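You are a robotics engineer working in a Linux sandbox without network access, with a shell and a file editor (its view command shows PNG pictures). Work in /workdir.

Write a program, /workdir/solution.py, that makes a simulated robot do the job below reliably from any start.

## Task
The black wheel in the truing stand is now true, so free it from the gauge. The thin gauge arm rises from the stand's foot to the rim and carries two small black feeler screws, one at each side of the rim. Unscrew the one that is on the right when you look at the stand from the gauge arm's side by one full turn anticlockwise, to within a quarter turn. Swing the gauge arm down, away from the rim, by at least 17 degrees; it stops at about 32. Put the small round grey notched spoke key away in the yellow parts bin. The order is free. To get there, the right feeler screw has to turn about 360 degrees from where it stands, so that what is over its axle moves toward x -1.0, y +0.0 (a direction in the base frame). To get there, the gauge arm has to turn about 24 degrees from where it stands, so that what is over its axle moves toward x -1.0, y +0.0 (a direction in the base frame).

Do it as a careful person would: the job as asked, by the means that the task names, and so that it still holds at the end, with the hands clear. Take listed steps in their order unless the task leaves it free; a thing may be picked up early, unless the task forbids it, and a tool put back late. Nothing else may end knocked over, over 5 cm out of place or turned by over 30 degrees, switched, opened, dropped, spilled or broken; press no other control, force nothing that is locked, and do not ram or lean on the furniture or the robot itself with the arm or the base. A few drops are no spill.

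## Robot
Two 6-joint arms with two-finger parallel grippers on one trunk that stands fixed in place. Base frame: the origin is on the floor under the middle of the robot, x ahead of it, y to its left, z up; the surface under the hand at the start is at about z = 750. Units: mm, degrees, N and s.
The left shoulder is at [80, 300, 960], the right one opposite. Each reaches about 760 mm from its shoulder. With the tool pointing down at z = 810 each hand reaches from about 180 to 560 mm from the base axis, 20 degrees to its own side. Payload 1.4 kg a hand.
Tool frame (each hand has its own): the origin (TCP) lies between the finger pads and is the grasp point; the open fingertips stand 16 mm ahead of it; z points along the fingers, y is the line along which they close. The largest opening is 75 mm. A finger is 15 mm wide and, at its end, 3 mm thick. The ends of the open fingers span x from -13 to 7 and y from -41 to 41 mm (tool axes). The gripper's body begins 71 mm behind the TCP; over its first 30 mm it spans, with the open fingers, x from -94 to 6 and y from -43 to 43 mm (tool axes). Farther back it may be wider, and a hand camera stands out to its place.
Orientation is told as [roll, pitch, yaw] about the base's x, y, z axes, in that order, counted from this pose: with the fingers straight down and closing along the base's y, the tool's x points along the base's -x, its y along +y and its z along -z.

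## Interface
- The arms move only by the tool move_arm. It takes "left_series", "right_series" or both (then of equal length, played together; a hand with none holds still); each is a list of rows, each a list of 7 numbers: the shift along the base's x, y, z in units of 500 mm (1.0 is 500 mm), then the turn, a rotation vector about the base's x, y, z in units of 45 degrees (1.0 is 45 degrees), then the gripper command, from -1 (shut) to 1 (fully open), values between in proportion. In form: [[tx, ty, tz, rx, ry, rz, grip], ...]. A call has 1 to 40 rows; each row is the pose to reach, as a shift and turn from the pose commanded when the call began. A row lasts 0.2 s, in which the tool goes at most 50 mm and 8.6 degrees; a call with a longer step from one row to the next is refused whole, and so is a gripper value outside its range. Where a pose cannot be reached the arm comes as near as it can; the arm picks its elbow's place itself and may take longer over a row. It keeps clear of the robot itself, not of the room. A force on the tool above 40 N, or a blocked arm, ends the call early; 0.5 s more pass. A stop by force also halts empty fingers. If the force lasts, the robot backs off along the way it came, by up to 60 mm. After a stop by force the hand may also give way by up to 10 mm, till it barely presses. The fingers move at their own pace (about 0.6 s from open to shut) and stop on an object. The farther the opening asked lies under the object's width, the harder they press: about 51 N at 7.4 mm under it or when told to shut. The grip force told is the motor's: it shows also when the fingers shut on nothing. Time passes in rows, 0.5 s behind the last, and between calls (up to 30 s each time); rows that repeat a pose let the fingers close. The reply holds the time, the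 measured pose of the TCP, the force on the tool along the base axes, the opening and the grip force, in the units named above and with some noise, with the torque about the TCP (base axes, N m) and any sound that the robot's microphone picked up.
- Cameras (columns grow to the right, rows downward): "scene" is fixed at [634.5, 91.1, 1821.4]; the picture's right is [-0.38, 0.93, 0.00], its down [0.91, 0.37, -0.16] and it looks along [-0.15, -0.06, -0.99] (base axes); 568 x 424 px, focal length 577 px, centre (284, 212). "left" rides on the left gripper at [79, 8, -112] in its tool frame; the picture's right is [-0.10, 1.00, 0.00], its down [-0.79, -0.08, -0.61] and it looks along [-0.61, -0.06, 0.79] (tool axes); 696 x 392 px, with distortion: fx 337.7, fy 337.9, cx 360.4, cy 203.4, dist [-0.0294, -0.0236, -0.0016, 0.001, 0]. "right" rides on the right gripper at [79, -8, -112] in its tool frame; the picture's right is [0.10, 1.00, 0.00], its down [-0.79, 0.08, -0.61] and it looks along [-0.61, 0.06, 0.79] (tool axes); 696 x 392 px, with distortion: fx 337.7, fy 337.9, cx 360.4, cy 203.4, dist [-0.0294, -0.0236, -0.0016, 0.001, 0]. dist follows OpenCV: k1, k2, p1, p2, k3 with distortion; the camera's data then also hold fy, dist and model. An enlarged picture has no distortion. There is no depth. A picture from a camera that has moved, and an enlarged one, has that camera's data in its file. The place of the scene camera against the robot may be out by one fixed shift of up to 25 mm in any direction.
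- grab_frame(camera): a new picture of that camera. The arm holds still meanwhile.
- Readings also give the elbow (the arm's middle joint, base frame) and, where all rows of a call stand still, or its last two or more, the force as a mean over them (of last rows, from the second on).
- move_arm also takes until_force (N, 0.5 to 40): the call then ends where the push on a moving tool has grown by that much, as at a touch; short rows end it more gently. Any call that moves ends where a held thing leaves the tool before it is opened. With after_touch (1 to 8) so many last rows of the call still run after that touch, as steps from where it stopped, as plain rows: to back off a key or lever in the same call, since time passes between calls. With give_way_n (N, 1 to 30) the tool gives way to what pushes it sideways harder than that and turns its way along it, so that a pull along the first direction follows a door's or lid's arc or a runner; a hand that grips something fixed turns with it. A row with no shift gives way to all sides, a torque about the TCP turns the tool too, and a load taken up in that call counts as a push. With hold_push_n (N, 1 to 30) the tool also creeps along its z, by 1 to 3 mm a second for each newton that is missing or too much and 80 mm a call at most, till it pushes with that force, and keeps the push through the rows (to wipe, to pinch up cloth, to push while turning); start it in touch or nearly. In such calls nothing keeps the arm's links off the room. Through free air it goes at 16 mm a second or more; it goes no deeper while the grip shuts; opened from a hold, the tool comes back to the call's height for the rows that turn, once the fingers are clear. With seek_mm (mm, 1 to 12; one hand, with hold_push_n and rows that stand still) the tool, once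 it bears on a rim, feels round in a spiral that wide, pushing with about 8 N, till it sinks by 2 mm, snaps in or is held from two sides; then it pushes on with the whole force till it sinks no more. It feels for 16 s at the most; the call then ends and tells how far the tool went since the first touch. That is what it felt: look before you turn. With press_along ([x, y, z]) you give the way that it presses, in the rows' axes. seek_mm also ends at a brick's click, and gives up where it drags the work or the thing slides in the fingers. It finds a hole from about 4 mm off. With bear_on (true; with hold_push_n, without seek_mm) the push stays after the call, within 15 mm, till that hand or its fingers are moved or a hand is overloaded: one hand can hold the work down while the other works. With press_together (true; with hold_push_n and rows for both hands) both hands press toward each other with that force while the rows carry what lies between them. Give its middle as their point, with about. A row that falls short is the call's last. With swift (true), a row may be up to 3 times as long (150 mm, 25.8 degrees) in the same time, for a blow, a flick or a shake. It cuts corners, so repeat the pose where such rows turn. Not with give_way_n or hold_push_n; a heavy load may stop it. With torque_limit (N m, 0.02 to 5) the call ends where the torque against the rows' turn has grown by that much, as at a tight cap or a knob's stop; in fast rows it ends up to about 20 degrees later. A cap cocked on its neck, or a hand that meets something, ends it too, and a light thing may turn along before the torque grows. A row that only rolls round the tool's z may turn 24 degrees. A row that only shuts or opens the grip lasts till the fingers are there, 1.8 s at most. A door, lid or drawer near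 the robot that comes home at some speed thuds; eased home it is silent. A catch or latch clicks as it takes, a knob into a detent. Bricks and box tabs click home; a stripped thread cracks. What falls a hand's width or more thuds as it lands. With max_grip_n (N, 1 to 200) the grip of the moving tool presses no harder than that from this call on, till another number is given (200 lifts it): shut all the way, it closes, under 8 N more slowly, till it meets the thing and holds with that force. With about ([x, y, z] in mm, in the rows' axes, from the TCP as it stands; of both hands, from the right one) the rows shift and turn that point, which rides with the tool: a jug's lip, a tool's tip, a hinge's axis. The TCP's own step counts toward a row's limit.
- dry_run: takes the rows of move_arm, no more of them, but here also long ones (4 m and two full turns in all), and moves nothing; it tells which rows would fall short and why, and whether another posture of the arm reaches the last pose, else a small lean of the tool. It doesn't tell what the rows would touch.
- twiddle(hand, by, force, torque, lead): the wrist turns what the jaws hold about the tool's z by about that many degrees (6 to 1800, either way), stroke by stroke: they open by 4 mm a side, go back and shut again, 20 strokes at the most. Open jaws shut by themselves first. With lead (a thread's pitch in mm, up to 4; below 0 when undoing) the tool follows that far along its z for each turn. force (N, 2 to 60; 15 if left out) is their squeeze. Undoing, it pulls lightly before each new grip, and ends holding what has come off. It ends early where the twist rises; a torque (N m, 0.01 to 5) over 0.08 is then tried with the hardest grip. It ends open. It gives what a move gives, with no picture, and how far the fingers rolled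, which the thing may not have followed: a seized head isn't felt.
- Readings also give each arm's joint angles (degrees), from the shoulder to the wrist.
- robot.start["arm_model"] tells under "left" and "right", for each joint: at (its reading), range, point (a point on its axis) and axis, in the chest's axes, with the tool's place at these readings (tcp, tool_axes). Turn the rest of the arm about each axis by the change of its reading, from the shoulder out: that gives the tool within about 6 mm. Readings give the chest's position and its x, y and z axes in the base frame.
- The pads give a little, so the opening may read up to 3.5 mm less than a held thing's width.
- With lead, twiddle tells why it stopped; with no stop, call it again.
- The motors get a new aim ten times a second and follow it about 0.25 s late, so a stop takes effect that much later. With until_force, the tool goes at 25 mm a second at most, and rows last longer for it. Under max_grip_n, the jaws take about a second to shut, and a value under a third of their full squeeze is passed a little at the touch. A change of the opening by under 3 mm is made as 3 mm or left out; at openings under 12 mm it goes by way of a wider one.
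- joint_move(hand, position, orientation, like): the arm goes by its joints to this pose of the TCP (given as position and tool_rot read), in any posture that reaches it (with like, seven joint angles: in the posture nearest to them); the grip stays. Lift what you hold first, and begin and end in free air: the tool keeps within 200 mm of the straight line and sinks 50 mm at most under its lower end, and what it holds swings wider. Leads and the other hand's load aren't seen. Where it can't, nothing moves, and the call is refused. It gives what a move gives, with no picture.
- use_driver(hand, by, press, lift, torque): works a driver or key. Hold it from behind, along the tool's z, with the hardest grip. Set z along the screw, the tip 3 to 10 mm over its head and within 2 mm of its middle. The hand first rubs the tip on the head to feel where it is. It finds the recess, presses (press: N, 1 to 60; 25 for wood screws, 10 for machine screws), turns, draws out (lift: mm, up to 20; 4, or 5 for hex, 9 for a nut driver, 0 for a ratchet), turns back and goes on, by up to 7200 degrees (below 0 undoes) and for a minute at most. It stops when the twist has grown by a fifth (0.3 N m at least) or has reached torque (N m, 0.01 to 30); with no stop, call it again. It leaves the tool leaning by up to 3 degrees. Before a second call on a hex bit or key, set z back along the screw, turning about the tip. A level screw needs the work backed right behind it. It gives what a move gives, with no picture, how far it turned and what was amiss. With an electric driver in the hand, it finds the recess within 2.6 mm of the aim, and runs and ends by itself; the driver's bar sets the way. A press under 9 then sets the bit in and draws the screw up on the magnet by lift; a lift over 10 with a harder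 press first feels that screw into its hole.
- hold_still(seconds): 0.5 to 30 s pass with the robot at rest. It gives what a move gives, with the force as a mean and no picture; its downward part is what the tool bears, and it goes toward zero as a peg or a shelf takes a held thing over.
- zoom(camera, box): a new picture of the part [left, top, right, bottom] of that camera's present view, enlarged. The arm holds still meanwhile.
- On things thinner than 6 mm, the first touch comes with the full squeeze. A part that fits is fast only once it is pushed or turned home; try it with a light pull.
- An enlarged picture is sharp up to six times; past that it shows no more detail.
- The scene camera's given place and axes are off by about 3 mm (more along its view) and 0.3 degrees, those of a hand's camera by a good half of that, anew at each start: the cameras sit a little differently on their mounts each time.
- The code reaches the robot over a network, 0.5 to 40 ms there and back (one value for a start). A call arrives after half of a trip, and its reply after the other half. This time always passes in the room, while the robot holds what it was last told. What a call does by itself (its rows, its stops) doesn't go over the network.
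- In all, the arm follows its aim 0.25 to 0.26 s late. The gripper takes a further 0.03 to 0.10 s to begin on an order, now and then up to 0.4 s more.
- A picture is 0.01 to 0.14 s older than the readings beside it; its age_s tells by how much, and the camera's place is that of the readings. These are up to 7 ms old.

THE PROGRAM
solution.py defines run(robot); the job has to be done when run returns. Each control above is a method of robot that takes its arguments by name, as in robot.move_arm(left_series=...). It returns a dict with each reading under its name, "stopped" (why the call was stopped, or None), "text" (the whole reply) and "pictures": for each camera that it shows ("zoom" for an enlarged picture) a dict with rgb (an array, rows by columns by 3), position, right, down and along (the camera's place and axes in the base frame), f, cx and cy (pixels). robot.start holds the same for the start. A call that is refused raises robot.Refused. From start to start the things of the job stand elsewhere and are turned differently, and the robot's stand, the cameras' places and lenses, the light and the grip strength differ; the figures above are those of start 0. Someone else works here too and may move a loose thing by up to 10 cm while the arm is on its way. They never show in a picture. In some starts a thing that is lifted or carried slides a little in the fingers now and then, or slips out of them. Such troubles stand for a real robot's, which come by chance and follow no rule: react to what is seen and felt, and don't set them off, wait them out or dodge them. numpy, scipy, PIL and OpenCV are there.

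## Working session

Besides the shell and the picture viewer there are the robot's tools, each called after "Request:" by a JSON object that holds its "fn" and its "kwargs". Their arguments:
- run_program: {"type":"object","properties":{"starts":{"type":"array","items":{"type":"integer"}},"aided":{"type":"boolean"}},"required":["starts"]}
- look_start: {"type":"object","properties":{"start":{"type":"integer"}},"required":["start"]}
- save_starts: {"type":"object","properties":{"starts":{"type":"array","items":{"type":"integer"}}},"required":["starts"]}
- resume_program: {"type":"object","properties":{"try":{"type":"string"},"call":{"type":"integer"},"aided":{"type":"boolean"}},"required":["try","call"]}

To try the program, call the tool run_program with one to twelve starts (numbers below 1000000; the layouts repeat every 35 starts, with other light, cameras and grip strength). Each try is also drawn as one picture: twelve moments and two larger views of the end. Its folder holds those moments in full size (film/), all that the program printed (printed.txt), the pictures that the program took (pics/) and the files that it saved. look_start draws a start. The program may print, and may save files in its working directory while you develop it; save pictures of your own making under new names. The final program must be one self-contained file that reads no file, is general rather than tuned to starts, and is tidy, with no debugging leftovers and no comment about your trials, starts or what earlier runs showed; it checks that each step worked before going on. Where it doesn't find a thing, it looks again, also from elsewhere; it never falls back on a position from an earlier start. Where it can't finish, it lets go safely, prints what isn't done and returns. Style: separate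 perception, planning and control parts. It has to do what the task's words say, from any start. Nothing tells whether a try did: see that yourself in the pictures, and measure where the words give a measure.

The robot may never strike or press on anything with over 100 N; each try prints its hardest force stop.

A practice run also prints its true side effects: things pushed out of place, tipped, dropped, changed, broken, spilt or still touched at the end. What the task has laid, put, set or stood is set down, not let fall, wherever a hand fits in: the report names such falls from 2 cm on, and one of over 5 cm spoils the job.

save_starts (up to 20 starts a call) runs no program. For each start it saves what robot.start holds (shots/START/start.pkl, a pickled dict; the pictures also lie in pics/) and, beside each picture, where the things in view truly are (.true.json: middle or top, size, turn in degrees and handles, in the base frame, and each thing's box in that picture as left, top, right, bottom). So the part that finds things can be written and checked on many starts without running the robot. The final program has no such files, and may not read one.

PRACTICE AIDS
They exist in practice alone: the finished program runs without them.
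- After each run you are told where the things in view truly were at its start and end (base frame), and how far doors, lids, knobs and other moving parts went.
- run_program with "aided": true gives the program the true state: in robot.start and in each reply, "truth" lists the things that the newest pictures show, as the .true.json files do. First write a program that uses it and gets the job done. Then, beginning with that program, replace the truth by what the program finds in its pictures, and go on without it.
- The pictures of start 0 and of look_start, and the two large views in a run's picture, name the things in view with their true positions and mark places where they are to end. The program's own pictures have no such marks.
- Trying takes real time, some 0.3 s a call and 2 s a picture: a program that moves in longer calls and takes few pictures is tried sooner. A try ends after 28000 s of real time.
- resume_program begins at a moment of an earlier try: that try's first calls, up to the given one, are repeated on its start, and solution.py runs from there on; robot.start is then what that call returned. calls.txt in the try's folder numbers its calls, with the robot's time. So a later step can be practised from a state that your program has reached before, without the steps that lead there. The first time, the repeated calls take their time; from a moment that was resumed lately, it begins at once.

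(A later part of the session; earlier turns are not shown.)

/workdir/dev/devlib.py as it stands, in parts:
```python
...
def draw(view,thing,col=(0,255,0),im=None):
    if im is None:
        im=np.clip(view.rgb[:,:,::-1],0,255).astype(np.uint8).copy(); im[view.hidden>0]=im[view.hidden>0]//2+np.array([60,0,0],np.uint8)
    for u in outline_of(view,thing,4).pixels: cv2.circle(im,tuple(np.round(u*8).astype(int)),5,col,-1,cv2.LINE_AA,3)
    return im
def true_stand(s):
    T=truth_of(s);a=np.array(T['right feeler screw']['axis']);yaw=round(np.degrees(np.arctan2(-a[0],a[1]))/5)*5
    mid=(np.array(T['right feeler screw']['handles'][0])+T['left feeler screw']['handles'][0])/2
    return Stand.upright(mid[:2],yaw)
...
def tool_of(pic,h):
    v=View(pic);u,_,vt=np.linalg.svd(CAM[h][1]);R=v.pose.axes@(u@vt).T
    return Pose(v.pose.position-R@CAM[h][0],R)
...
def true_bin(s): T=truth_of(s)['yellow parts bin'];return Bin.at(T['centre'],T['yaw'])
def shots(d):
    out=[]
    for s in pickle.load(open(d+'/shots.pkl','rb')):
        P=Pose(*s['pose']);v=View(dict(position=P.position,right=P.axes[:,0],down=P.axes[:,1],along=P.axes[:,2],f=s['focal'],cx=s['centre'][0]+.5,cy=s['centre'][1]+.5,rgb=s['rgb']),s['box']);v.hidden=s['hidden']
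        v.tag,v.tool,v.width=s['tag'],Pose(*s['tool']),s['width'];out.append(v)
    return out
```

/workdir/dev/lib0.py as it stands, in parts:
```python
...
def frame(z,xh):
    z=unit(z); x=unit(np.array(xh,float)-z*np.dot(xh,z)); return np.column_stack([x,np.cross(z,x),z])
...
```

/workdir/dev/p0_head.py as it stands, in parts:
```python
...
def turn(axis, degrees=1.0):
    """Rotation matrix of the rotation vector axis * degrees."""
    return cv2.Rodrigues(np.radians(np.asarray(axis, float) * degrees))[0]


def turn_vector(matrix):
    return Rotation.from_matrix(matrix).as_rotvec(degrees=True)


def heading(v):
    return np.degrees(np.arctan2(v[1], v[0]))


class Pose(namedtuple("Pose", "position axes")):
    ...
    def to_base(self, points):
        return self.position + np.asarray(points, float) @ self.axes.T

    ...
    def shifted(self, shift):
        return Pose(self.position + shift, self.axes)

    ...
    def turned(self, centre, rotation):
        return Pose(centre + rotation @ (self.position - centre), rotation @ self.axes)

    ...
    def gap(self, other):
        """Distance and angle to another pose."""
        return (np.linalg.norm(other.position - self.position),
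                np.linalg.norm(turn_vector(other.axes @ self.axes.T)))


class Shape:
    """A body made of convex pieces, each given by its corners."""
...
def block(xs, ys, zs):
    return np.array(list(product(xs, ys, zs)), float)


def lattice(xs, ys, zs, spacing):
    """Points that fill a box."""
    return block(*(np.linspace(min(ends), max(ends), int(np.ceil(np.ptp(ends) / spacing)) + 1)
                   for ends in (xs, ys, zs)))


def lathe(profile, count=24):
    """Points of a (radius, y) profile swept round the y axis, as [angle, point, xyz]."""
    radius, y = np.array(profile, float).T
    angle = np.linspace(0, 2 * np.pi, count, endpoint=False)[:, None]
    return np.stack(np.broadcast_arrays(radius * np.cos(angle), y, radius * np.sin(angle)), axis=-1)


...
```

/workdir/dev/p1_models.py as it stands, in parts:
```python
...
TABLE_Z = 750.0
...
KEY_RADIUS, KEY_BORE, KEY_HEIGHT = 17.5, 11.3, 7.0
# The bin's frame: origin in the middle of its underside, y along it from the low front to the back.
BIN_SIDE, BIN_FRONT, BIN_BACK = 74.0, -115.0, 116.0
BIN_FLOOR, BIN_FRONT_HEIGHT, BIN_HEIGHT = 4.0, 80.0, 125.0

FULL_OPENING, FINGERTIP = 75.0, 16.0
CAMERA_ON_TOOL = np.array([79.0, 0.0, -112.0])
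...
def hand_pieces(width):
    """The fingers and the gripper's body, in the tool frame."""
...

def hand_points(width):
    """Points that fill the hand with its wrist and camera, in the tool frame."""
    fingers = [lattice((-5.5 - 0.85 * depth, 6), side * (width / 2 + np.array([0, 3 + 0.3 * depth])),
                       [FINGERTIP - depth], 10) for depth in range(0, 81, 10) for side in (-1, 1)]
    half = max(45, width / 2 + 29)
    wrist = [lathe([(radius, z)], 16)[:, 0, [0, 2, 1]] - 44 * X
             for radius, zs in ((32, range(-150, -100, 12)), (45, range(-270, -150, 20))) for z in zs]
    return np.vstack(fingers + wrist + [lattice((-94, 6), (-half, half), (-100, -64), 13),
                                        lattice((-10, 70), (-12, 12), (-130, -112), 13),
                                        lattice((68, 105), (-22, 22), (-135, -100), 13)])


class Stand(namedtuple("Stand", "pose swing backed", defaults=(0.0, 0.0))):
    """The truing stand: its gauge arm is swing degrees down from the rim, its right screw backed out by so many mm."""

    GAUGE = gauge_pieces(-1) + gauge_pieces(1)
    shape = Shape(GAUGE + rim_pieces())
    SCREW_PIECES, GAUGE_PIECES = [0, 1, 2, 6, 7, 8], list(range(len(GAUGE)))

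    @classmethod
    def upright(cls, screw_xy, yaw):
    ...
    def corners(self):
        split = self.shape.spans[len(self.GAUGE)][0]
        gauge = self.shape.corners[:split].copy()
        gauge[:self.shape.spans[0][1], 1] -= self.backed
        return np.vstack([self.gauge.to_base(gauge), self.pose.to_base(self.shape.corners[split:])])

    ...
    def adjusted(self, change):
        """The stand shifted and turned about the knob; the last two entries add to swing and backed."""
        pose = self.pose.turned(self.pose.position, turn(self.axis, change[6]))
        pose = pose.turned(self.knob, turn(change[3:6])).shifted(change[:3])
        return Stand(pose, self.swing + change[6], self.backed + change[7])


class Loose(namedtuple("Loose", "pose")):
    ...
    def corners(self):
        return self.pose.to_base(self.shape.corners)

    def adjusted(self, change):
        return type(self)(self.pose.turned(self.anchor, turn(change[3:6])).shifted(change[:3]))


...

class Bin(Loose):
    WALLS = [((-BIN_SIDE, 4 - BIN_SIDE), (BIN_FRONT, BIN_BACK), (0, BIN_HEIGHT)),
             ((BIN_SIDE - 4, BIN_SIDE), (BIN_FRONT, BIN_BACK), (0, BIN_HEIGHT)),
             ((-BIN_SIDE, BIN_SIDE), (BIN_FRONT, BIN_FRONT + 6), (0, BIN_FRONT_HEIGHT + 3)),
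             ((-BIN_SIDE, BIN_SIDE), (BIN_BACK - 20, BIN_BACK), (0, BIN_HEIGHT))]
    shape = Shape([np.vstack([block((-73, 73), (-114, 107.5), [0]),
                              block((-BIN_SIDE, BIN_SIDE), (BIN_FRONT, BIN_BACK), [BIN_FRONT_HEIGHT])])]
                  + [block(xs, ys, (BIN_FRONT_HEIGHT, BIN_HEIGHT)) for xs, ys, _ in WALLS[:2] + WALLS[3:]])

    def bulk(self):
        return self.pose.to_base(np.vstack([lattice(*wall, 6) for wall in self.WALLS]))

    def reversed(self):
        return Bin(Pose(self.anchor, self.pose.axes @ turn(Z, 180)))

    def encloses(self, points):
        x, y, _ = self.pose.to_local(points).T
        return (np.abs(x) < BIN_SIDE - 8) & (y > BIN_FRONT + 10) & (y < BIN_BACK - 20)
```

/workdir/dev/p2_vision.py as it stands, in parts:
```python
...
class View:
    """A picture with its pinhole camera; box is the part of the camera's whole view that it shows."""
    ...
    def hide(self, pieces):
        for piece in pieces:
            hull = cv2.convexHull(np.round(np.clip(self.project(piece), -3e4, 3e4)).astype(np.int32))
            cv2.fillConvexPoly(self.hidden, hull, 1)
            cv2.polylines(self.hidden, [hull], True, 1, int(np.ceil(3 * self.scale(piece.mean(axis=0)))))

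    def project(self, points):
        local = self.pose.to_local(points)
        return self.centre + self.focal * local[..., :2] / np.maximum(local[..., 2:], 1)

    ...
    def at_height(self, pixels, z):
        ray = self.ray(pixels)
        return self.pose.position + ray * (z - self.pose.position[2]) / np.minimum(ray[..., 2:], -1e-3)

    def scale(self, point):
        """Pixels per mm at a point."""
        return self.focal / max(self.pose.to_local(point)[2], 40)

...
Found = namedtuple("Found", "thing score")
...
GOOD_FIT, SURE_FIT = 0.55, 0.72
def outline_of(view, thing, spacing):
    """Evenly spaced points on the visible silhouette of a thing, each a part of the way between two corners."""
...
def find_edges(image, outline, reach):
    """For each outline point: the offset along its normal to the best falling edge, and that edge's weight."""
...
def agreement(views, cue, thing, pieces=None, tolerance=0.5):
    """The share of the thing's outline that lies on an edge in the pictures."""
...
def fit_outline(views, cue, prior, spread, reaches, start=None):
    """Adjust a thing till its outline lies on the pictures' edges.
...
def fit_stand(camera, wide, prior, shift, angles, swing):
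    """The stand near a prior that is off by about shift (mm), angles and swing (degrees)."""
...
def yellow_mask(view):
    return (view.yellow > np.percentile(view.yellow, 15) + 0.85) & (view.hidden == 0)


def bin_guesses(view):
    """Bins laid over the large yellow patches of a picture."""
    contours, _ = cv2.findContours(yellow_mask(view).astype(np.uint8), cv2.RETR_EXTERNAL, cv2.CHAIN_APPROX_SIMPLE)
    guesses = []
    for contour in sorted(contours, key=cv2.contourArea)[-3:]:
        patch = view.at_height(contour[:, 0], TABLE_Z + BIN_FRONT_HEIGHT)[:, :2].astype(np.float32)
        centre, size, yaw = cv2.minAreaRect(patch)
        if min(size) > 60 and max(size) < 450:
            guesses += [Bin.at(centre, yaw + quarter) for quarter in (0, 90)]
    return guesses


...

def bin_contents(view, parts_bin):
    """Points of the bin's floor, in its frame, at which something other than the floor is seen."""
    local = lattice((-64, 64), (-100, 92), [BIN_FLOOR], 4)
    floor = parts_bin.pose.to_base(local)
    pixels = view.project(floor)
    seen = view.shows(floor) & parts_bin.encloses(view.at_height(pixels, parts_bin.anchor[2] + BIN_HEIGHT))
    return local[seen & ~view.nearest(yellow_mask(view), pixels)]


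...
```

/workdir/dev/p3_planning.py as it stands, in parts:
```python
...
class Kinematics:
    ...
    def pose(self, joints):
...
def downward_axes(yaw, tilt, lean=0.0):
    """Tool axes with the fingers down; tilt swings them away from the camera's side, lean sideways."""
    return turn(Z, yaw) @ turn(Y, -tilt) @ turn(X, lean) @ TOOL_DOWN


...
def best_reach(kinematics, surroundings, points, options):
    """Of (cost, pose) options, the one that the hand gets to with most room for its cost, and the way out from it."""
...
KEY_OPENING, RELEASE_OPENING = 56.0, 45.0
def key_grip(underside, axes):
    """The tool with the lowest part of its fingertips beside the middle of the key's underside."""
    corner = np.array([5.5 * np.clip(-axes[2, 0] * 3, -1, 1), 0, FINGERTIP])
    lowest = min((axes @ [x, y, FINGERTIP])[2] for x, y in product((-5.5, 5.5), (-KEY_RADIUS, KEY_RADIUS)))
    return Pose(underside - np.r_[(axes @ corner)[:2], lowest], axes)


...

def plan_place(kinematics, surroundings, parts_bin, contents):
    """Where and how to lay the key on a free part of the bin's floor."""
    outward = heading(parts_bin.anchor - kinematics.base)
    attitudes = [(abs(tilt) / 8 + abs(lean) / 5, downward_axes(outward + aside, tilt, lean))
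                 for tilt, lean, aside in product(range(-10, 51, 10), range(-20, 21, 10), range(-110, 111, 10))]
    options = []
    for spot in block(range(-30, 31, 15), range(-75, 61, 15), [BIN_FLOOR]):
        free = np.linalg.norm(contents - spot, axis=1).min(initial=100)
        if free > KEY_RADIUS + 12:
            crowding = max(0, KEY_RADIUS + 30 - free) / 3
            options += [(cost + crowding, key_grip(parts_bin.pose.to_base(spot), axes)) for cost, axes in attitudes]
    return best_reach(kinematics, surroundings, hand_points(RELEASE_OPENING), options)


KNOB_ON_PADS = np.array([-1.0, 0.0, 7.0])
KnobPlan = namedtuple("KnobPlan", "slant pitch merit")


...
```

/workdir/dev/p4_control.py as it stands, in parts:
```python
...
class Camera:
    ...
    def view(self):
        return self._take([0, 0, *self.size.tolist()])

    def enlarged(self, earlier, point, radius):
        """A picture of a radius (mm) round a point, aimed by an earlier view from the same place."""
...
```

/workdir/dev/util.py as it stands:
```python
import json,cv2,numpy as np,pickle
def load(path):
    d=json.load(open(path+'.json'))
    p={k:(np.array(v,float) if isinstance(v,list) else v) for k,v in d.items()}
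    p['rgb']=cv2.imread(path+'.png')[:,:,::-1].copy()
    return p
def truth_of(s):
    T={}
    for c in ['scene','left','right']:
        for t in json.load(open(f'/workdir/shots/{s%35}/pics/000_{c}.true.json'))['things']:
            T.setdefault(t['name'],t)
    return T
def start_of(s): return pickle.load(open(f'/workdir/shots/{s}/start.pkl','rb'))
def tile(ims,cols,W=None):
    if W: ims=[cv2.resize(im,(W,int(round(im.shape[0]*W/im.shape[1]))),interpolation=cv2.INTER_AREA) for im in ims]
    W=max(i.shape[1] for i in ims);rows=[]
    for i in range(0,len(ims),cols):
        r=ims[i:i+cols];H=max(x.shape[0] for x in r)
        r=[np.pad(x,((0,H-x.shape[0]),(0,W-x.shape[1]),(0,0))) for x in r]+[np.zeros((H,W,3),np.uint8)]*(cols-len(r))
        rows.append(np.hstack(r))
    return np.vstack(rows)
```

View /workdir/dev/t.png

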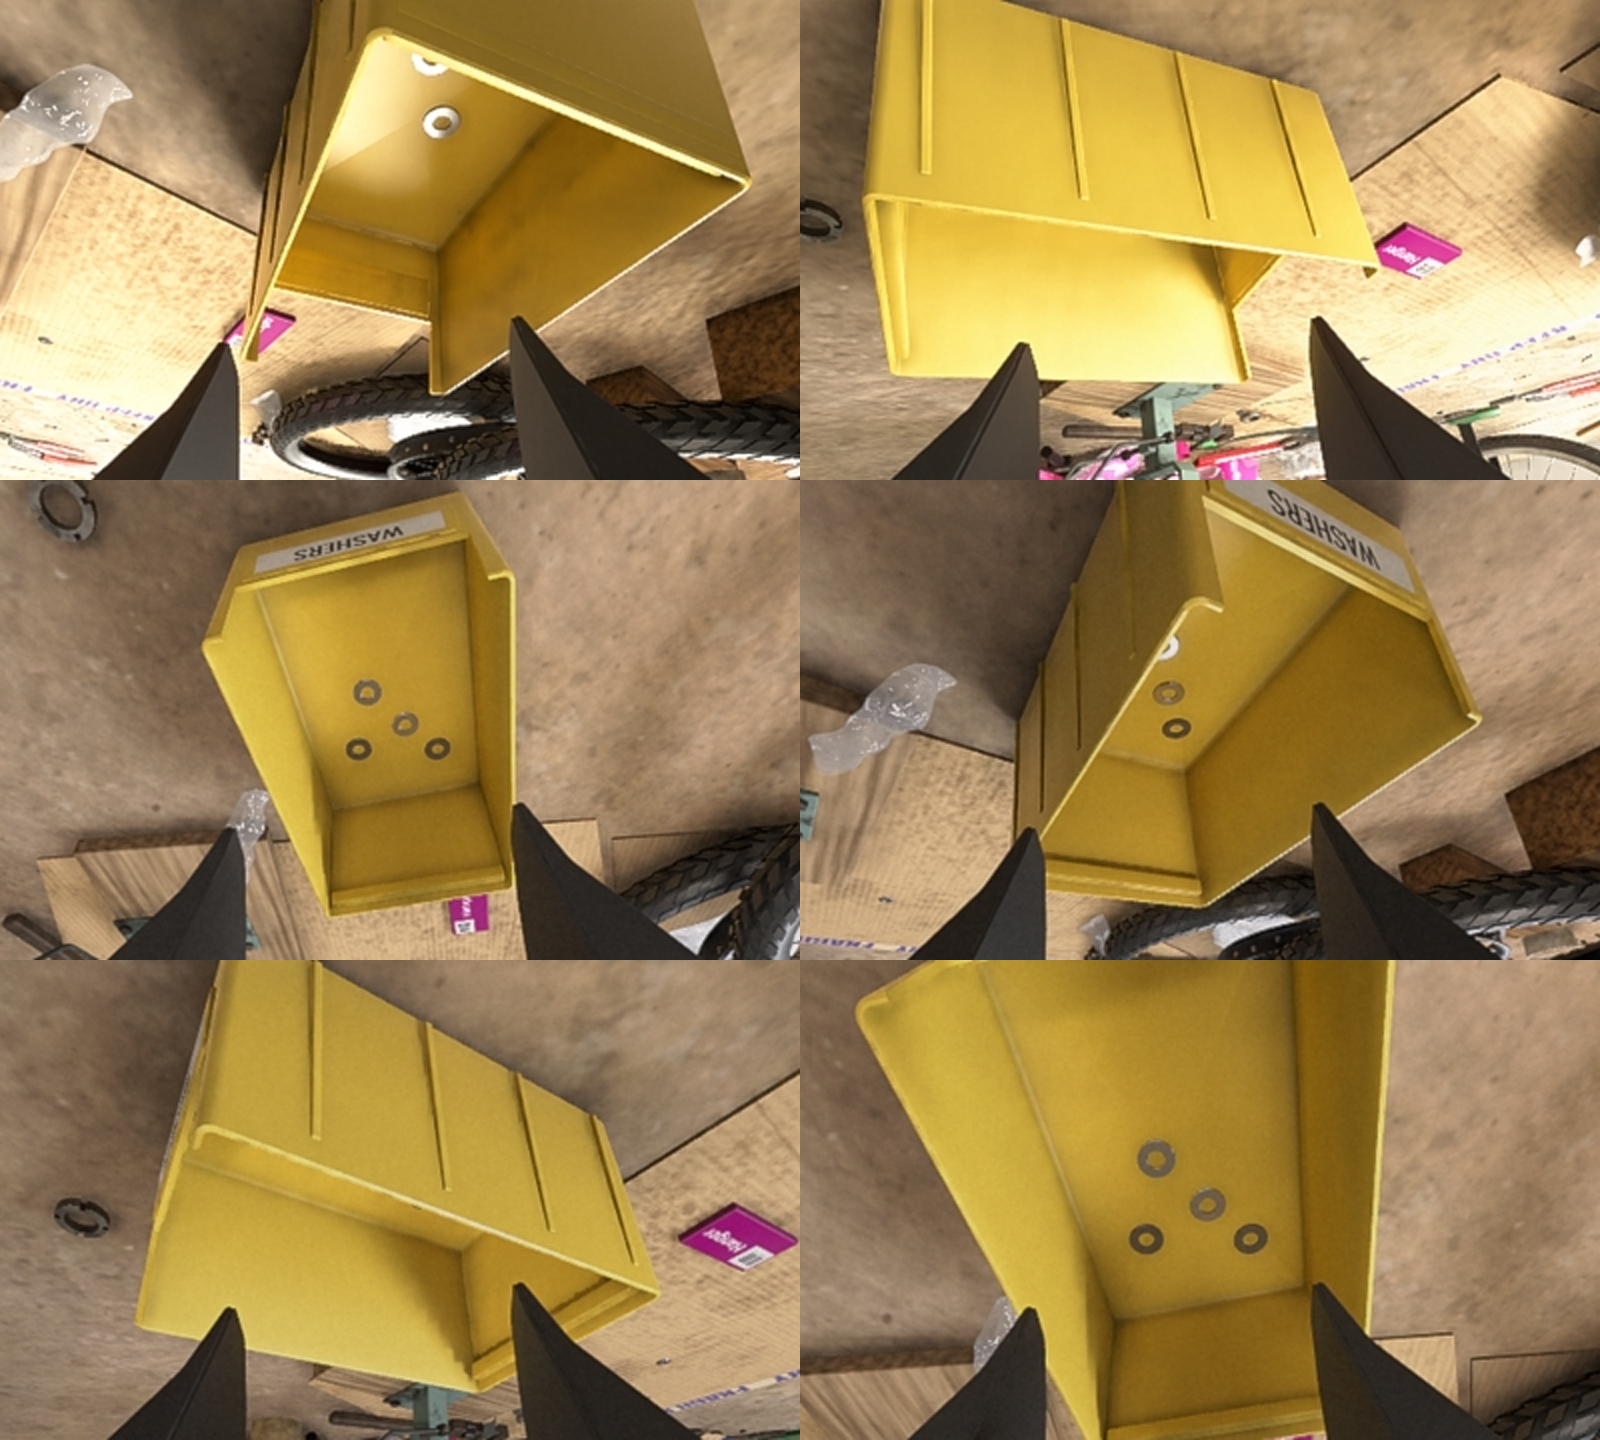

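```bash
cd /workdir/dev; cat > geo4.py <<'E'
exec(open('/workdir/dev/devlib.py').read())
G=dict(hw=75,hw0=71,f=117,b=117,f0=112,b0=112,Hf=68,H=125,ret=10);keys=list(G)
def shape(g):
    g=dict(zip(keys,g));hw,f,b,H,Hf,ret=[g[k] for k in 'hw f b H Hf ret'.split()]
    def at(z): t=z/H;return [g['hw0']+(hw-g['hw0'])*t,g['f0']+(f-g['f0'])*t,g['b0']+(b-g['b0'])*t]
    def piece(fn,zs): return np.vstack([block(*fn(*at(z)),[z]) for z in zs])
    P=[piece(lambda w,f,b:((-w,w),(-f,b)),(0,Hf)),piece(lambda w,f,b:((-w,w),(b-3,b)),(0,H))]
    for s in (1,-1): P+=[piece(lambda w,f,b:((s*w,s*(w-3)),(-f,b)),(0,H)),piece(lambda w,f,b:((s*w,s*(w-ret)),(-f,3-f)),(0,H))]
    return Shape(P)
data=[];scene=[10,10,4,.3,.3,.6];hand=[15,15,15,3,3,3]
for s in [22,7]:
    for v in shots(f'../runs/010_start{s}'):
        if v.tag[:3]=='bin': data.append((v,true_bin(s),s,np.array(hand if v.tag=='bin' else scene)))
for s in [2,4,7,20,22,31]:
    d=f'/workdir/runs/007_start{s}/pics/';fs=sorted(f[:-4] for f in glob.glob(d+'*.png') if '/000_' not in f)
    data.append((View(load(fs[4])),true_bin(s),s,np.array(scene)))
g=np.array(list(G.values()),float);g0=g.copy();ng=len(g);sg=np.array([2,5,2,2,5,5,15,.3,3])
Bin.shape=shape(g)
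fits=[fit_outline([v],'yellow',b,sp,(45,40,30,25,20,12,8,5)) for v,b,s,sp in data]
for it,reach in enumerate([10,10,8,8,6,6,5,4,3,3,2,2,2]):
    Bin.shape=shape(g);dS=[shape(g+.01*e) for e in np.eye(ng)]
    n=ng+6*len(data);A=np.zeros((n,n));b=np.zeros(n);A[:ng,:ng]=np.diag(sg**-2.);b[:ng]=-(g-g0)/sg**2
    for i,((v,t0,s,sp),f) in enumerate(zip(data,fits)):
        idx=np.r_[:ng,ng+6*i:ng+6*i+6]
        A[idx[ng:],idx[ng:]]+=sp**-2.;b[idx[ng:]]-=np.r_[f.anchor-t0.anchor,turn_vector(f.pose.axes@t0.pose.axes.T)]/sp**2
        N=np.array([f.pose.to_base(S.corners) for S in dS]+[f.adjusted(.01*e).corners() for e in np.eye(6)])
        o=outline_of(v,f,3);r=int(np.clip(reach*v.scale(f.anchor),2,30));off,w=find_edges(v.yellow,o,r);w=w*.05/(1+(3*off/r)**2)
        J=((v.project(N[:,o.first]*(1-o.part)+N[:,o.second]*o.part)-o.pixels)*o.normals).sum(-1)/.01
        A[np.ix_(idx,idx)]+=(J*w)@J.T;b[idx]+=(J*w)@off
    dx=np.linalg.solve(A,b);g+=dx[:ng]
    fits=[f.adjusted(dx[ng+6*i:ng+6*i+6]) for i,f in enumerate(fits)]
Bin.shape=shape(g)
print({k:round(v,2) for k,v in zip(keys,g.tolist())})
for (v,t0,s,sp),f in list(zip(data,fits))[:20]:
    o=fit_outline([v],'yellow',f.reversed(),[20,20,10,sp[3],sp[3],4],(25,15,12,8,6,5,3,2))
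    print(s,f.anchor-t0.anchor,turn_vector(f.pose.axes@t0.pose.axes.T),'%.2f %.2f'%(agreement([v],'yellow',f,tolerance=1.5),agreement([v],'yellow',o,tolerance=1.5)))
cv2.imwrite('t.png',tile([draw(data[i][0],fits[i],(255,0,0)) for i in (1,2,5,11)],2,696))
E
python geo4.py
```

```text
{'hw': 74.43, 'hw0': 72.11, 'f': 116.48, 'b': 116.88, 'f0': 114.44, 'b0': 111.18, 'Hf': 69.03, 'H': 125.04, 'ret': 10.05}
22 [21.9 10.4  1.3] [-0.1 -0.1  0.1] 0.81 0.83
22 [-17.5   8.5 -12.3] [1.  5.5 1.9] 0.93 0.83
22 [-16.8 -15.3 -11. ] [-2.4  6.   0.7] 0.91 0.78
7 [ 8.9 -5.7  1.4] [ 0.1  0.  -0.1] 0.82 0.76
7 [10.6 -4.6  2.1] [-0.8 -0.3  1. ] 0.78 0.70
7 [ 8.2 -7.5 -3.2] [-2.6 -1.6  0.7] 0.84 0.70
7 [8.2 1.5 6. ] [-0.6 -1.7  1.1] 0.86 0.83
7 [ 7.7 -3.   0.3] [ 0.1 -1.4  1.1] 0.96 0.79
2 [-10.1  -4.1  -3.8] [0.1 0.  0.3] 0.91 0.68
4 [-8.8 -6.3 -3. ] [0.1 0.1 0.2] 0.93 0.79
7 [ 9.2 -5.8  1. ] [ 0.1 -0.  -0.1] 0.82 0.77
20 [13.2 -0.2 -1.3] [ 0.   0.1 -0.4] 0.80 0.84
22 [21.8 10.3  1.7] [-0.1 -0.1  0.1] 0.83 0.81
31 [-3.  -5.6  1.8] [-0.  -0.  -0.3] 0.89 0.80
```

```bash
cd /workdir/dev; python - <<'E'
s=open('p1_models.py').read()
a=s.index('BIN_SIDE, BIN_FRONT');b=s.index('FULL_OPENING, FINGERTIP')
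s=s[:a]+'''BIN_SIDE, BIN_END, BIN_TAPER = 74.5, 116.7, 0.035
BIN_FLOOR, BIN_FRONT_HEIGHT, BIN_HEIGHT = 4.0, 69.0, 125.0

'''+s[b:]
a=s.index('def hand_points');b=s.index('class Stand(')
s=s[:a]+'''def hand_points(width):
    """Points that fill the hand with its wrist and camera, in the tool frame."""
    fingers = [lattice((back, 6), side * (width / 2 + np.array([0, 3 + depth / 4])), [FINGERTIP - depth], 10)
               for depth, back in zip(range(0, 91, 10), (-6, -14, -22, -31, -40, -49, -60, -75, -94, -94))
               for side in (-1, 1)]
    body = lattice((-94, 6), (-43, 43), (-104, -71), 12)
    wrist = [lathe([(radius, z)], 16)[:, 0, [0, 2, 1]] - 44 * X
             for radius, zs in ((30, range(-150, -105, 12)), (45, range(-270, -150, 20))) for z in zs]
    stalk = lattice((-14, 75), (-13, 13), (-124, -113), 12)
    camera = lattice((-10, 10), (-18, 18), (-20, 0), 10) @ turn(Y, 37) + CAMERA_ON_TOOL
    return np.vstack(fingers + wrist + [body, stalk, camera])


def tapered(points):
    """Points of an upright bin, drawn in toward its floor."""
    shrink = 1 - BIN_TAPER * (1 - points[:, 2:] / BIN_HEIGHT)
    return np.hstack([points[:, :2] * shrink, points[:, 2:]])


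'''+s[b:]
a=s.index('class Bin(Loose)');b=s.index('    def reversed')
s=s[:a]+'''class Bin(Loose):
    TUB = (-BIN_SIDE, BIN_SIDE), (-BIN_END, BIN_END), (0, BIN_FRONT_HEIGHT)
    FRONT = (-BIN_SIDE, BIN_SIDE), (-BIN_END, 5 - BIN_END), (0, BIN_FRONT_HEIGHT)
    LIP = (-BIN_SIDE, BIN_SIDE), (BIN_END - 13, BIN_END), (BIN_HEIGHT - 15, BIN_HEIGHT)
    HIGH_WALLS = [((side * BIN_SIDE, side * (BIN_SIDE - thickness)), ys, (0, BIN_HEIGHT)) for side in (-1, 1)
                  for thickness, ys in ((3, (-BIN_END, BIN_END)), (10, (-BIN_END, 3 - BIN_END)))]
    HIGH_WALLS.append(((-BIN_SIDE, BIN_SIDE), (BIN_END - 3, BIN_END), (0, BIN_HEIGHT)))
    shape = Shape([tapered(block(*box)) for box in [TUB] + HIGH_WALLS])

    def bulk(self):
        return self.pose.to_base(tapered(np.vstack([lattice(*box, 6) for box in
                                                    self.HIGH_WALLS + [self.FRONT, self.LIP]])))

'''+s[b:]
s=s.replace("(y > BIN_FRONT + 10) & (y < BIN_BACK - 20)","(np.abs(y) < BIN_END - 12)")
open('p1_models.py','w').write(s)
E
cat > t_bin1.py <<'E'
exec(open('/workdir/dev/devlib.py').read())
def mismatch(view,b):
    model=np.zeros_like(view.hidden);c=view.project(b.corners())
    for a,e in b.shape.spans: cv2.fillConvexPoly(model,cv2.convexHull(np.round(8*c[a:e]).astype(np.int32)),1,shift=3)
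    seen=np.zeros_like(model);cs,_=cv2.findContours(yellow_mask(view).astype(np.uint8),cv2.RETR_EXTERNAL,cv2.CHAIN_APPROX_SIMPLE);cv2.drawContours(seen,[max(cs,key=cv2.contourArea)],0,1,-1)
    x=cv2.morphologyEx(((model!=seen)&(view.hidden==0)).astype(np.uint8),cv2.MORPH_OPEN,np.ones((3,3)))
    return x.sum()/view.scale(b.anchor+80*Z)**2
data=[];scene=[10,10,8,.3,.3,4];hand=[15,15,15,3,3,3]
for s in [22,7]:
    for v in shots(f'../runs/010_start{s}'):
        if v.tag[:3]=='bin': data.append((v,true_bin(s),s,np.array(hand if v.tag=='bin' else scene)))
for s in [2,4,7,20,22,31]:
    d=f'/workdir/runs/007_start{s}/pics/';fs=sorted(f[:-4] for f in glob.glob(d+'*.png') if '/000_' not in f)
    data.append((View(load(fs[4])),true_bin(s),s,np.array(scene)))
for v,b,s,sp in data:
    F=[fit_outline([v],'yellow',x,sp,(45,40,30,20,14,10,7,5,3,2)) for x in (b,b.reversed())]
    print(s,sp[3],F[0].anchor-b.anchor,turn_vector(F[0].pose.axes@b.pose.axes.T),[['%.2f'%agreement([v],'yellow',f,tolerance=t) for f in F] for t in (1.5,3)],[round(mismatch(v,f)) for f in F])
E
python t_bin1.py
```

```text
22 0.3 [23.6  9.5  7.2] [ 0.3 -0.4 -0. ] [['0.76', '0.83'], ['0.92', '0.88']] [4521, 6620]
22 3 [-17.    8.6 -12.3] [0.9 5.4 1.9] [['0.92', '0.83'], ['0.96', '0.87']] [7971, 11358]
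22 3 [-16.1 -14.7 -11. ] [-2.4  5.8  0.6] [['0.88', '0.79'], ['0.95', '0.86']] [4131, 7282]
7 0.3 [ 9.  -5.7  1.8] [ 0.1 -0.  -0.1] [['0.92', '0.78'], ['0.96', '0.79']] [127, 2561]
7 3 [10.9 -5.8  2. ] [-1.4 -0.9  1. ] [['0.71', '0.70'], ['0.84', '0.75']] [2503, 7470]
7 3 [ 6.8 -7.8 -3.1] [-2.2 -1.3  0.9] [['0.81', '0.71'], ['0.97', '0.90']] [5312, 8543]
7 3 [7.5 1.3 5.7] [-0.9 -1.5  1. ] [['0.94', '0.81'], ['0.99', '0.94']] [193, 2052]
7 3 [ 7.7 -3.9  0.2] [-0.4 -1.6  1.1] [['0.97', '0.79'], ['0.98', '0.81']] [50, 3275]
2 0.3 [-10.3  -3.5  -5. ] [-0.1  0.3  0.5] [['0.84', '0.54'], ['0.98', '0.56']] [4393, 6698]
4 0.3 [-10.3  -8.3   5.1] [0.3 0.9 0.3] [['0.91', '0.82'], ['0.97', '0.89']] [3605, 6186]
7 0.3 [ 9.  -5.8  1.8] [ 0.1  0.  -0.1] [['0.92', '0.79'], ['0.97', '0.81']] [136, 2531]
20 0.3 [13.4 -0.1 -2.2] [-0.1  0.1 -0.5] [['0.87', '0.83'], ['0.96', '0.89']] [2733, 4566]
22 0.3 [24.2  9.2  9.5] [ 0.5 -0.5 -0. ] [['0.79', '0.82'], ['0.92', '0.89']] [4372, 6485]
31 0.3 [-2.3 -6.4  4.9] [ 0.2 -0.2 -0.4] [['0.87', '0.76'], ['0.96', '0.97']] [3782, 5826]
```

```bash
cd /workdir/dev; cat >> t_bin1.py <<'E'
ims=[]
for i in (0,1,4,8,11,13):
    v,b,s,sp=data[i];f=fit_outline([v],'yellow',b,sp,(45,40,30,20,14,10,7,5,3,2))
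    im=v.rgb[:,:,::-1].astype(np.uint8).copy();m=yellow_mask(v);im[m]=im[m]//2+np.array([0,0,100],np.uint8);ims.append(draw(v,f,(255,0,0),im))
cv2.imwrite('t.png',tile(ims,3,560))
E
python t_bin1.py >/dev/null
```

```text
(no output)
```

View /workdir/dev/t.png

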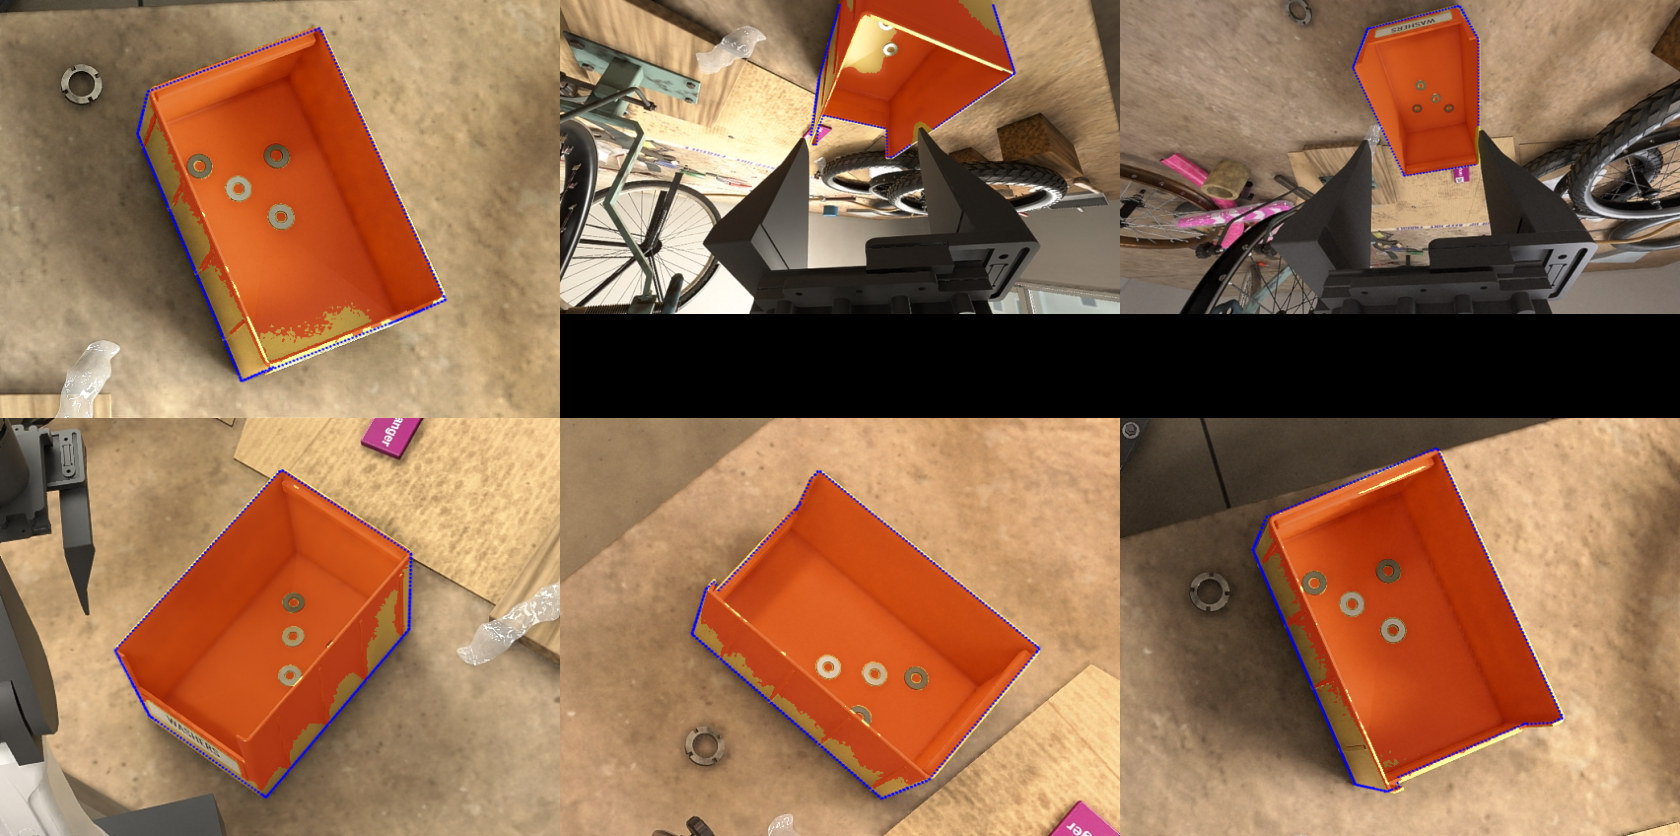

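```bash
cd /workdir/dev; python - <<'E'
s=open('p2_vision.py').read()
s=s.replace("np.percentile(view.yellow, 15) + 0.85","np.percentile(view.yellow, 15) + 0.6")
a=s.index('def bin_guesses');b=s.index('def bin_contents')
s=s[:a]+'''def yellow_patches(view):
    contours, _ = cv2.findContours(yellow_mask(view).astype(np.uint8), cv2.RETR_EXTERNAL, cv2.CHAIN_APPROX_SIMPLE)
    return sorted(contours, key=cv2.contourArea)[-3:]


def bin_guesses(view):
    """Bins laid over the large yellow patches of a picture."""
    guesses = []
    for patch in yellow_patches(view):
        rim = view.at_height(patch[:, 0], TABLE_Z + BIN_HEIGHT - 30)[:, :2].astype(np.float32)
        centre, size, yaw = cv2.minAreaRect(rim)
        if min(size) > 60 and max(size) < 450:
            guesses += [Bin.at(centre, yaw + quarter) for quarter in (0, 90)]
    return guesses


def bin_score(view, parts_bin):
    """How well the bin's silhouette and a yellow patch cover each other."""
    pixels = np.round(8 * view.project(parts_bin.corners())).astype(np.int32)
    expected = np.zeros_like(view.hidden)
    for a, b in parts_bin.shape.spans:
        cv2.fillConvexPoly(expected, cv2.convexHull(pixels[a:b]), 1, shift=3)
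    expected[view.hidden > 0] = 0
    patches = [cv2.drawContours(np.zeros_like(expected), [patch], 0, 1, cv2.FILLED) for patch in yellow_patches(view)]
    return max([(patch & expected).sum() / max((patch | expected).sum(), 1) for patch in patches], default=0)


def fit_bin(view, guesses, tilt):
    """The best fitting bin near any of the guesses, with its low front at either end."""
    spread = (30, 30, 12, tilt, tilt, 8)
    fits = [fit_outline([view], "yellow", either, spread, (45, 40, 30, 20, 14, 10, 7, 5, 3, 2))
            for guess in guesses for either in (guess, guess.reversed())]
    return max([Found(fit, bin_score(view, fit)) for fit in fits] + [Found(None, SURE_FIT)], key=score_of).thing


def find_bin(camera, tilt):
    whole = camera.view()
    rough = fit_bin(whole, bin_guesses(whole), tilt)
    return rough and fit_bin(camera.enlarged(whole, rough.anchor + 60 * Z, 170), [rough], tilt)


'''+s[b:]
open('p2_vision.py','w').write(s)
E
cat > t_bin1.py <<'E'
exec(open('/workdir/dev/devlib.py').read())
data=[]
for s in [22,7]:
    for v in shots(f'../runs/010_start{s}'):
        if v.tag[:3]=='bin': data.append((v,true_bin(s),s,3 if v.tag=='bin' else .3))
for s in [2,4,7,20,22,31]:
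    d=f'/workdir/runs/007_start{s}/pics/';fs=sorted(f[:-4] for f in glob.glob(d+'*.png') if '/000_' not in f)
    data.append((View(load(fs[4])),true_bin(s),s,.3))
for v,b,s,t in data:
    F=[fit_outline([v],'yellow',x,(30,30,12,t,t,8),(45,40,30,20,14,10,7,5,3,2)) for x in (b,b.reversed())]
    g=fit_bin(v,bin_guesses(v),t)
    print(s,t,F[0].anchor-b.anchor,turn_vector(F[0].pose.axes@b.pose.axes.T),['%.3f'%bin_score(v,f) for f in F],g and (g.anchor-F[0].anchor,round(g.pose.gap(F[0].pose)[1])))
E
python t_bin1.py | sed 's/array//g'
python - <<'E'
s=open('/workdir/dev/p3_planning.py').read()
a=s.index('def plan_place');b=s.index('KNOB_ON_PADS =')
s=s[:a]+'''def plan_place(kinematics, surroundings, parts_bin, contents):
    """Where and how to lay the key on the bin's floor, beside what lies there if the hand has room for that."""
    outward = heading(parts_bin.anchor - kinematics.base)
    spots = block(range(-45, 46, 15), range(-90, 91, 15), [BIN_FLOOR])
    free = np.linalg.norm(spots[:, None] - contents, axis=-1).min(axis=1, initial=100)
    crowding = np.clip(KEY_RADIUS + 20 - free, 0, 24) / 4
    spots = parts_bin.pose.to_base(spots)
    points = hand_points(RELEASE_OPENING)
    options = []
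    for tilt, lean, aside in product(range(-30, 51, 10), range(-30, 31, 10), range(-120, 121, 10)):
        grip = key_grip(np.zeros(3), downward_axes(outward + aside, tilt, lean))
        costs = crowding + abs(tilt) / 15 + abs(lean) / 8
        options += [(cost, grip.shifted(spot)) for cost, spot in zip(costs, spots)]
    return best_reach(kinematics, surroundings, points, options)


'''+s[b:]
open('/workdir/dev/p3_planning.py','w').write(s)
E
```

```text
22 0.3 [24.1  9.5  7.8] [ 0.4 -0.4 -0. ] ['0.942', '0.899'] (([-0. ,  0.2, -0.8]), 0)
22 3 [-17.    8.5 -12.2] [0.9 5.4 1.9] ['0.971', '0.894'] (([ 0. ,  0.1, -0. ]), 0)
22 3 [-16.1 -14.8 -11.1] [-2.5  5.7  0.7] ['0.964', '0.904'] (([-0. ,  0.1,  0.1]), 0)
7 0.3 [ 9.  -5.8  1.8] [ 0.1 -0.  -0.1] ['0.976', '0.929'] (([ 0., -0., -0.]), 0)
7 3 [10.9 -5.8  2. ] [-1.4 -0.9  1.1] ['0.980', '0.887'] (([ 9.6, -6.3, -1.7]), 4)
7 3 [ 6.8 -7.8 -3.1] [-2.2 -1.3  0.9] ['0.940', '0.865'] (([13.9,  3.2, -1. ]), 1)
7 3 [7.6 1.3 5.7] [-0.9 -1.5  1. ] ['0.990', '0.951'] (([ 0.1, -0. ,  0. ]), 0)
7 3 [ 7.7 -3.8  0.2] [-0.4 -1.6  1.1] ['0.985', '0.912'] (([11.8,  4.4, -5.2]), 4)
2 0.3 [-10.3  -3.3  -5.4] [-0.   0.2  0.5] ['0.952', '0.888'] (([-0.1, -0.3,  0.4]), 0)
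4 0.3 [-10.3  -8.4   5.4] [0.3 0.9 0.2] ['0.952', '0.897'] (([ 0. ,  0. , -0.1]), 0)
7 0.3 [ 9.  -5.8  1.7] [ 0.1  0.  -0.1] ['0.977', '0.930'] (([ 0., -0., -0.]), 0)
20 0.3 [13.4 -0.1 -2.1] [-0.1  0.1 -0.5] ['0.966', '0.938'] (([ 0. ,  0.1, -0.2]), 0)
22 0.3 [24.5  9.1 10.5] [ 0.5 -0.5 -0. ] ['0.945', '0.899'] (([-0. ,  0.1, -0.3]), 0)
31 0.3 [-2.3 -6.4  5. ] [ 0.2 -0.2 -0.4] ['0.946', '0.915'] (([-0., -0.,  0.]), 0)
```

```bash
cd /workdir/dev; cat > t_bin2.py <<'E'
exec(open('/workdir/dev/devlib.py').read())
rng=np.random.default_rng(1)
for s in [22,7]:
    for v in shots(f'../runs/010_start{s}'):
        if v.tag!='bin': continue
        b=true_bin(s);ref=fit_outline([v],'yellow',b,(30,30,30,5,5,5),(45,40,30,20,14,10,7,5,3,2));out=[]
        for i in range(8):
            p=Bin(ref.pose.turned(v.tool.position,turn(rng.normal(0,2.5,3))).shifted(rng.normal(0,10,3)))
            f=fit_outline([v],'yellow',p,(30,30,30,5,5,5),(45,40,30,20,14,10,7,5,3,2))
            f=fit_outline([v],'yellow',f,(30,30,30,5,5,5),(7,5,3,2,2))
            R=b.pose.axes@f.pose.axes.T;al=f.pose.turned(v.tool.position,R)
            out.append(np.r_[turn_vector(R),al.position-b.anchor,100*bin_score(v,f)])
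        out=np.array(out);print(s,'best',out[out[:,6].argmax()],'sd',out.std(0))
# stand views: rotation error and TCP error
for s in [4,7,20,22,31]:
    d=f'/workdir/runs/007_start{s}/pics/';fs=sorted(f[:-4] for f in glob.glob(d+'*.png') if '/000_' not in f);ts=true_stand(s)
    for k in (5,7,9):
        ps=[load(fs[k]),load(fs[k+1])];V=[View(p) for p in ps];tp=tool_of(ps[0],'right')
        for v in V: v.hide([tp.to_base(x) for x in hand_pieces(75)])
        class C: enlarged=lambda *a: V[1]
        f=fit_stand(C(),V[0],ts,15,4,.05);R=ts.pose.axes@f.thing.pose.axes.T
        print(s,k,'%.2f'%f.score,'world',turn_vector(R),'tool',turn_vector(R)@tp.axes,'tcp err',f.thing._replace(pose=f.thing.pose.turned(tp.position,R)).knob-ts.knob)
E
python t_bin2.py
```

```text
22 best [-0.9 -5.5 -1.9  7.2  2.8 -7.7 97.2] sd [ 1.8  4.8  2.   4.9  4.4  2.  10.3]
22 best [ 2.3 -5.9 -0.6  5.  -6.5 -8.4 96.4] sd [0.  0.  0.  0.  0.1 0.1 0. ]
7 best [ 1.5  0.9 -1.1  6.8 -0.6  0.1 98. ] sd [ 2.3  2.6  2.5  4.6  5.3 19.1  7.7]
7 best [ 2.7  1.3 -0.9  3.5  0.4 -0.8 93.9] sd [1.2 1.1 2.  9.8 2.9 2.7 1.5]
7 best [ 0.9  1.6 -1.1  0.2  2.9  1.8 99. ] sd [0.1 0.6 0.4 3.2 0.4 1.2 0.1]
7 best [ 0.6  1.7 -1.1  1.8 -2.9 -1.2 98.5] sd [1.9 2.5 2.3 9.6 6.3 4.3 2.7]
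4 5 0.68 world [ 1.5 -0.2 -0.9] tool [-1.4 -0.   1.1] tcp err [12.5  9.4 -8.7]
4 7 0.72 world [ 1.6  0.2 -1.4] tool [-1.4 -0.4  1.6] tcp err [ 6.1  7.  -6.8]
4 9 0.84 world [ 2.4  0.9 -0.2] tool [-1.1 -0.3  2.3] tcp err [ 5.3  6.1 -4.6]
7 5 0.86 world [ 0.   1.1 -0.3] tool [ 0.7 -0.3  0.9] tcp err [-1.   4.3  7.4]
7 7 0.83 world [-0.4  1.3 -0.2] tool [ 1.  -0.5  0.7] tcp err [-2.   4.7  8. ]
7 9 0.85 world [-0.5  1.2 -0.2] tool [ 1.2 -0.2  0.5] tcp err [-3.5  4.   8.7]
20 5 0.78 world [-2.6 -0.5 -0.3] tool [ 1.1 -1.5 -1.9] tcp err [-5.2 -5.  11.7]
20 7 0.54 world [-2.2  1.7 -0.2] tool [ 2.4 -1.3 -0. ] tcp err [-11.4  -3.9  13.1]
20 9 0.69 world [-2.   0.3 -1.5] tool [ 1.6 -1.5 -1.3] tcp err [-6.7 -1.7  9.9]
22 5 0.58 world [-0.5  2.3 -1.4] tool [ 1.4 -1.6  1.8] tcp err [ 0.5 11.1 -2.3]
22 7 0.57 world [-0.1  2.8 -1.5] tool [ 1.4 -1.4  2.4] tcp err [-6.3  7.1  4.2]
22 9 0.50 world [ 0.9  3.  -1.6] tool [ 1.4 -1.8  2.7] tcp err [0.3 8.6 3.6]
31 5 0.42 world [1.6 0.5 0.9] tool [-0.2  1.6  1. ] tcp err [15.8  6.4 -6.6]
31 7 0.65 world [0.9 2.6 0. ] tool [1.3 0.4 2.4] tcp err [ 5.6  7.6 -1.8]
31 9 0.65 world [ 1.   3.1 -0.2] tool [ 1.5 -0.4  2.9] tcp err [12.4  9.8  3.2]
```

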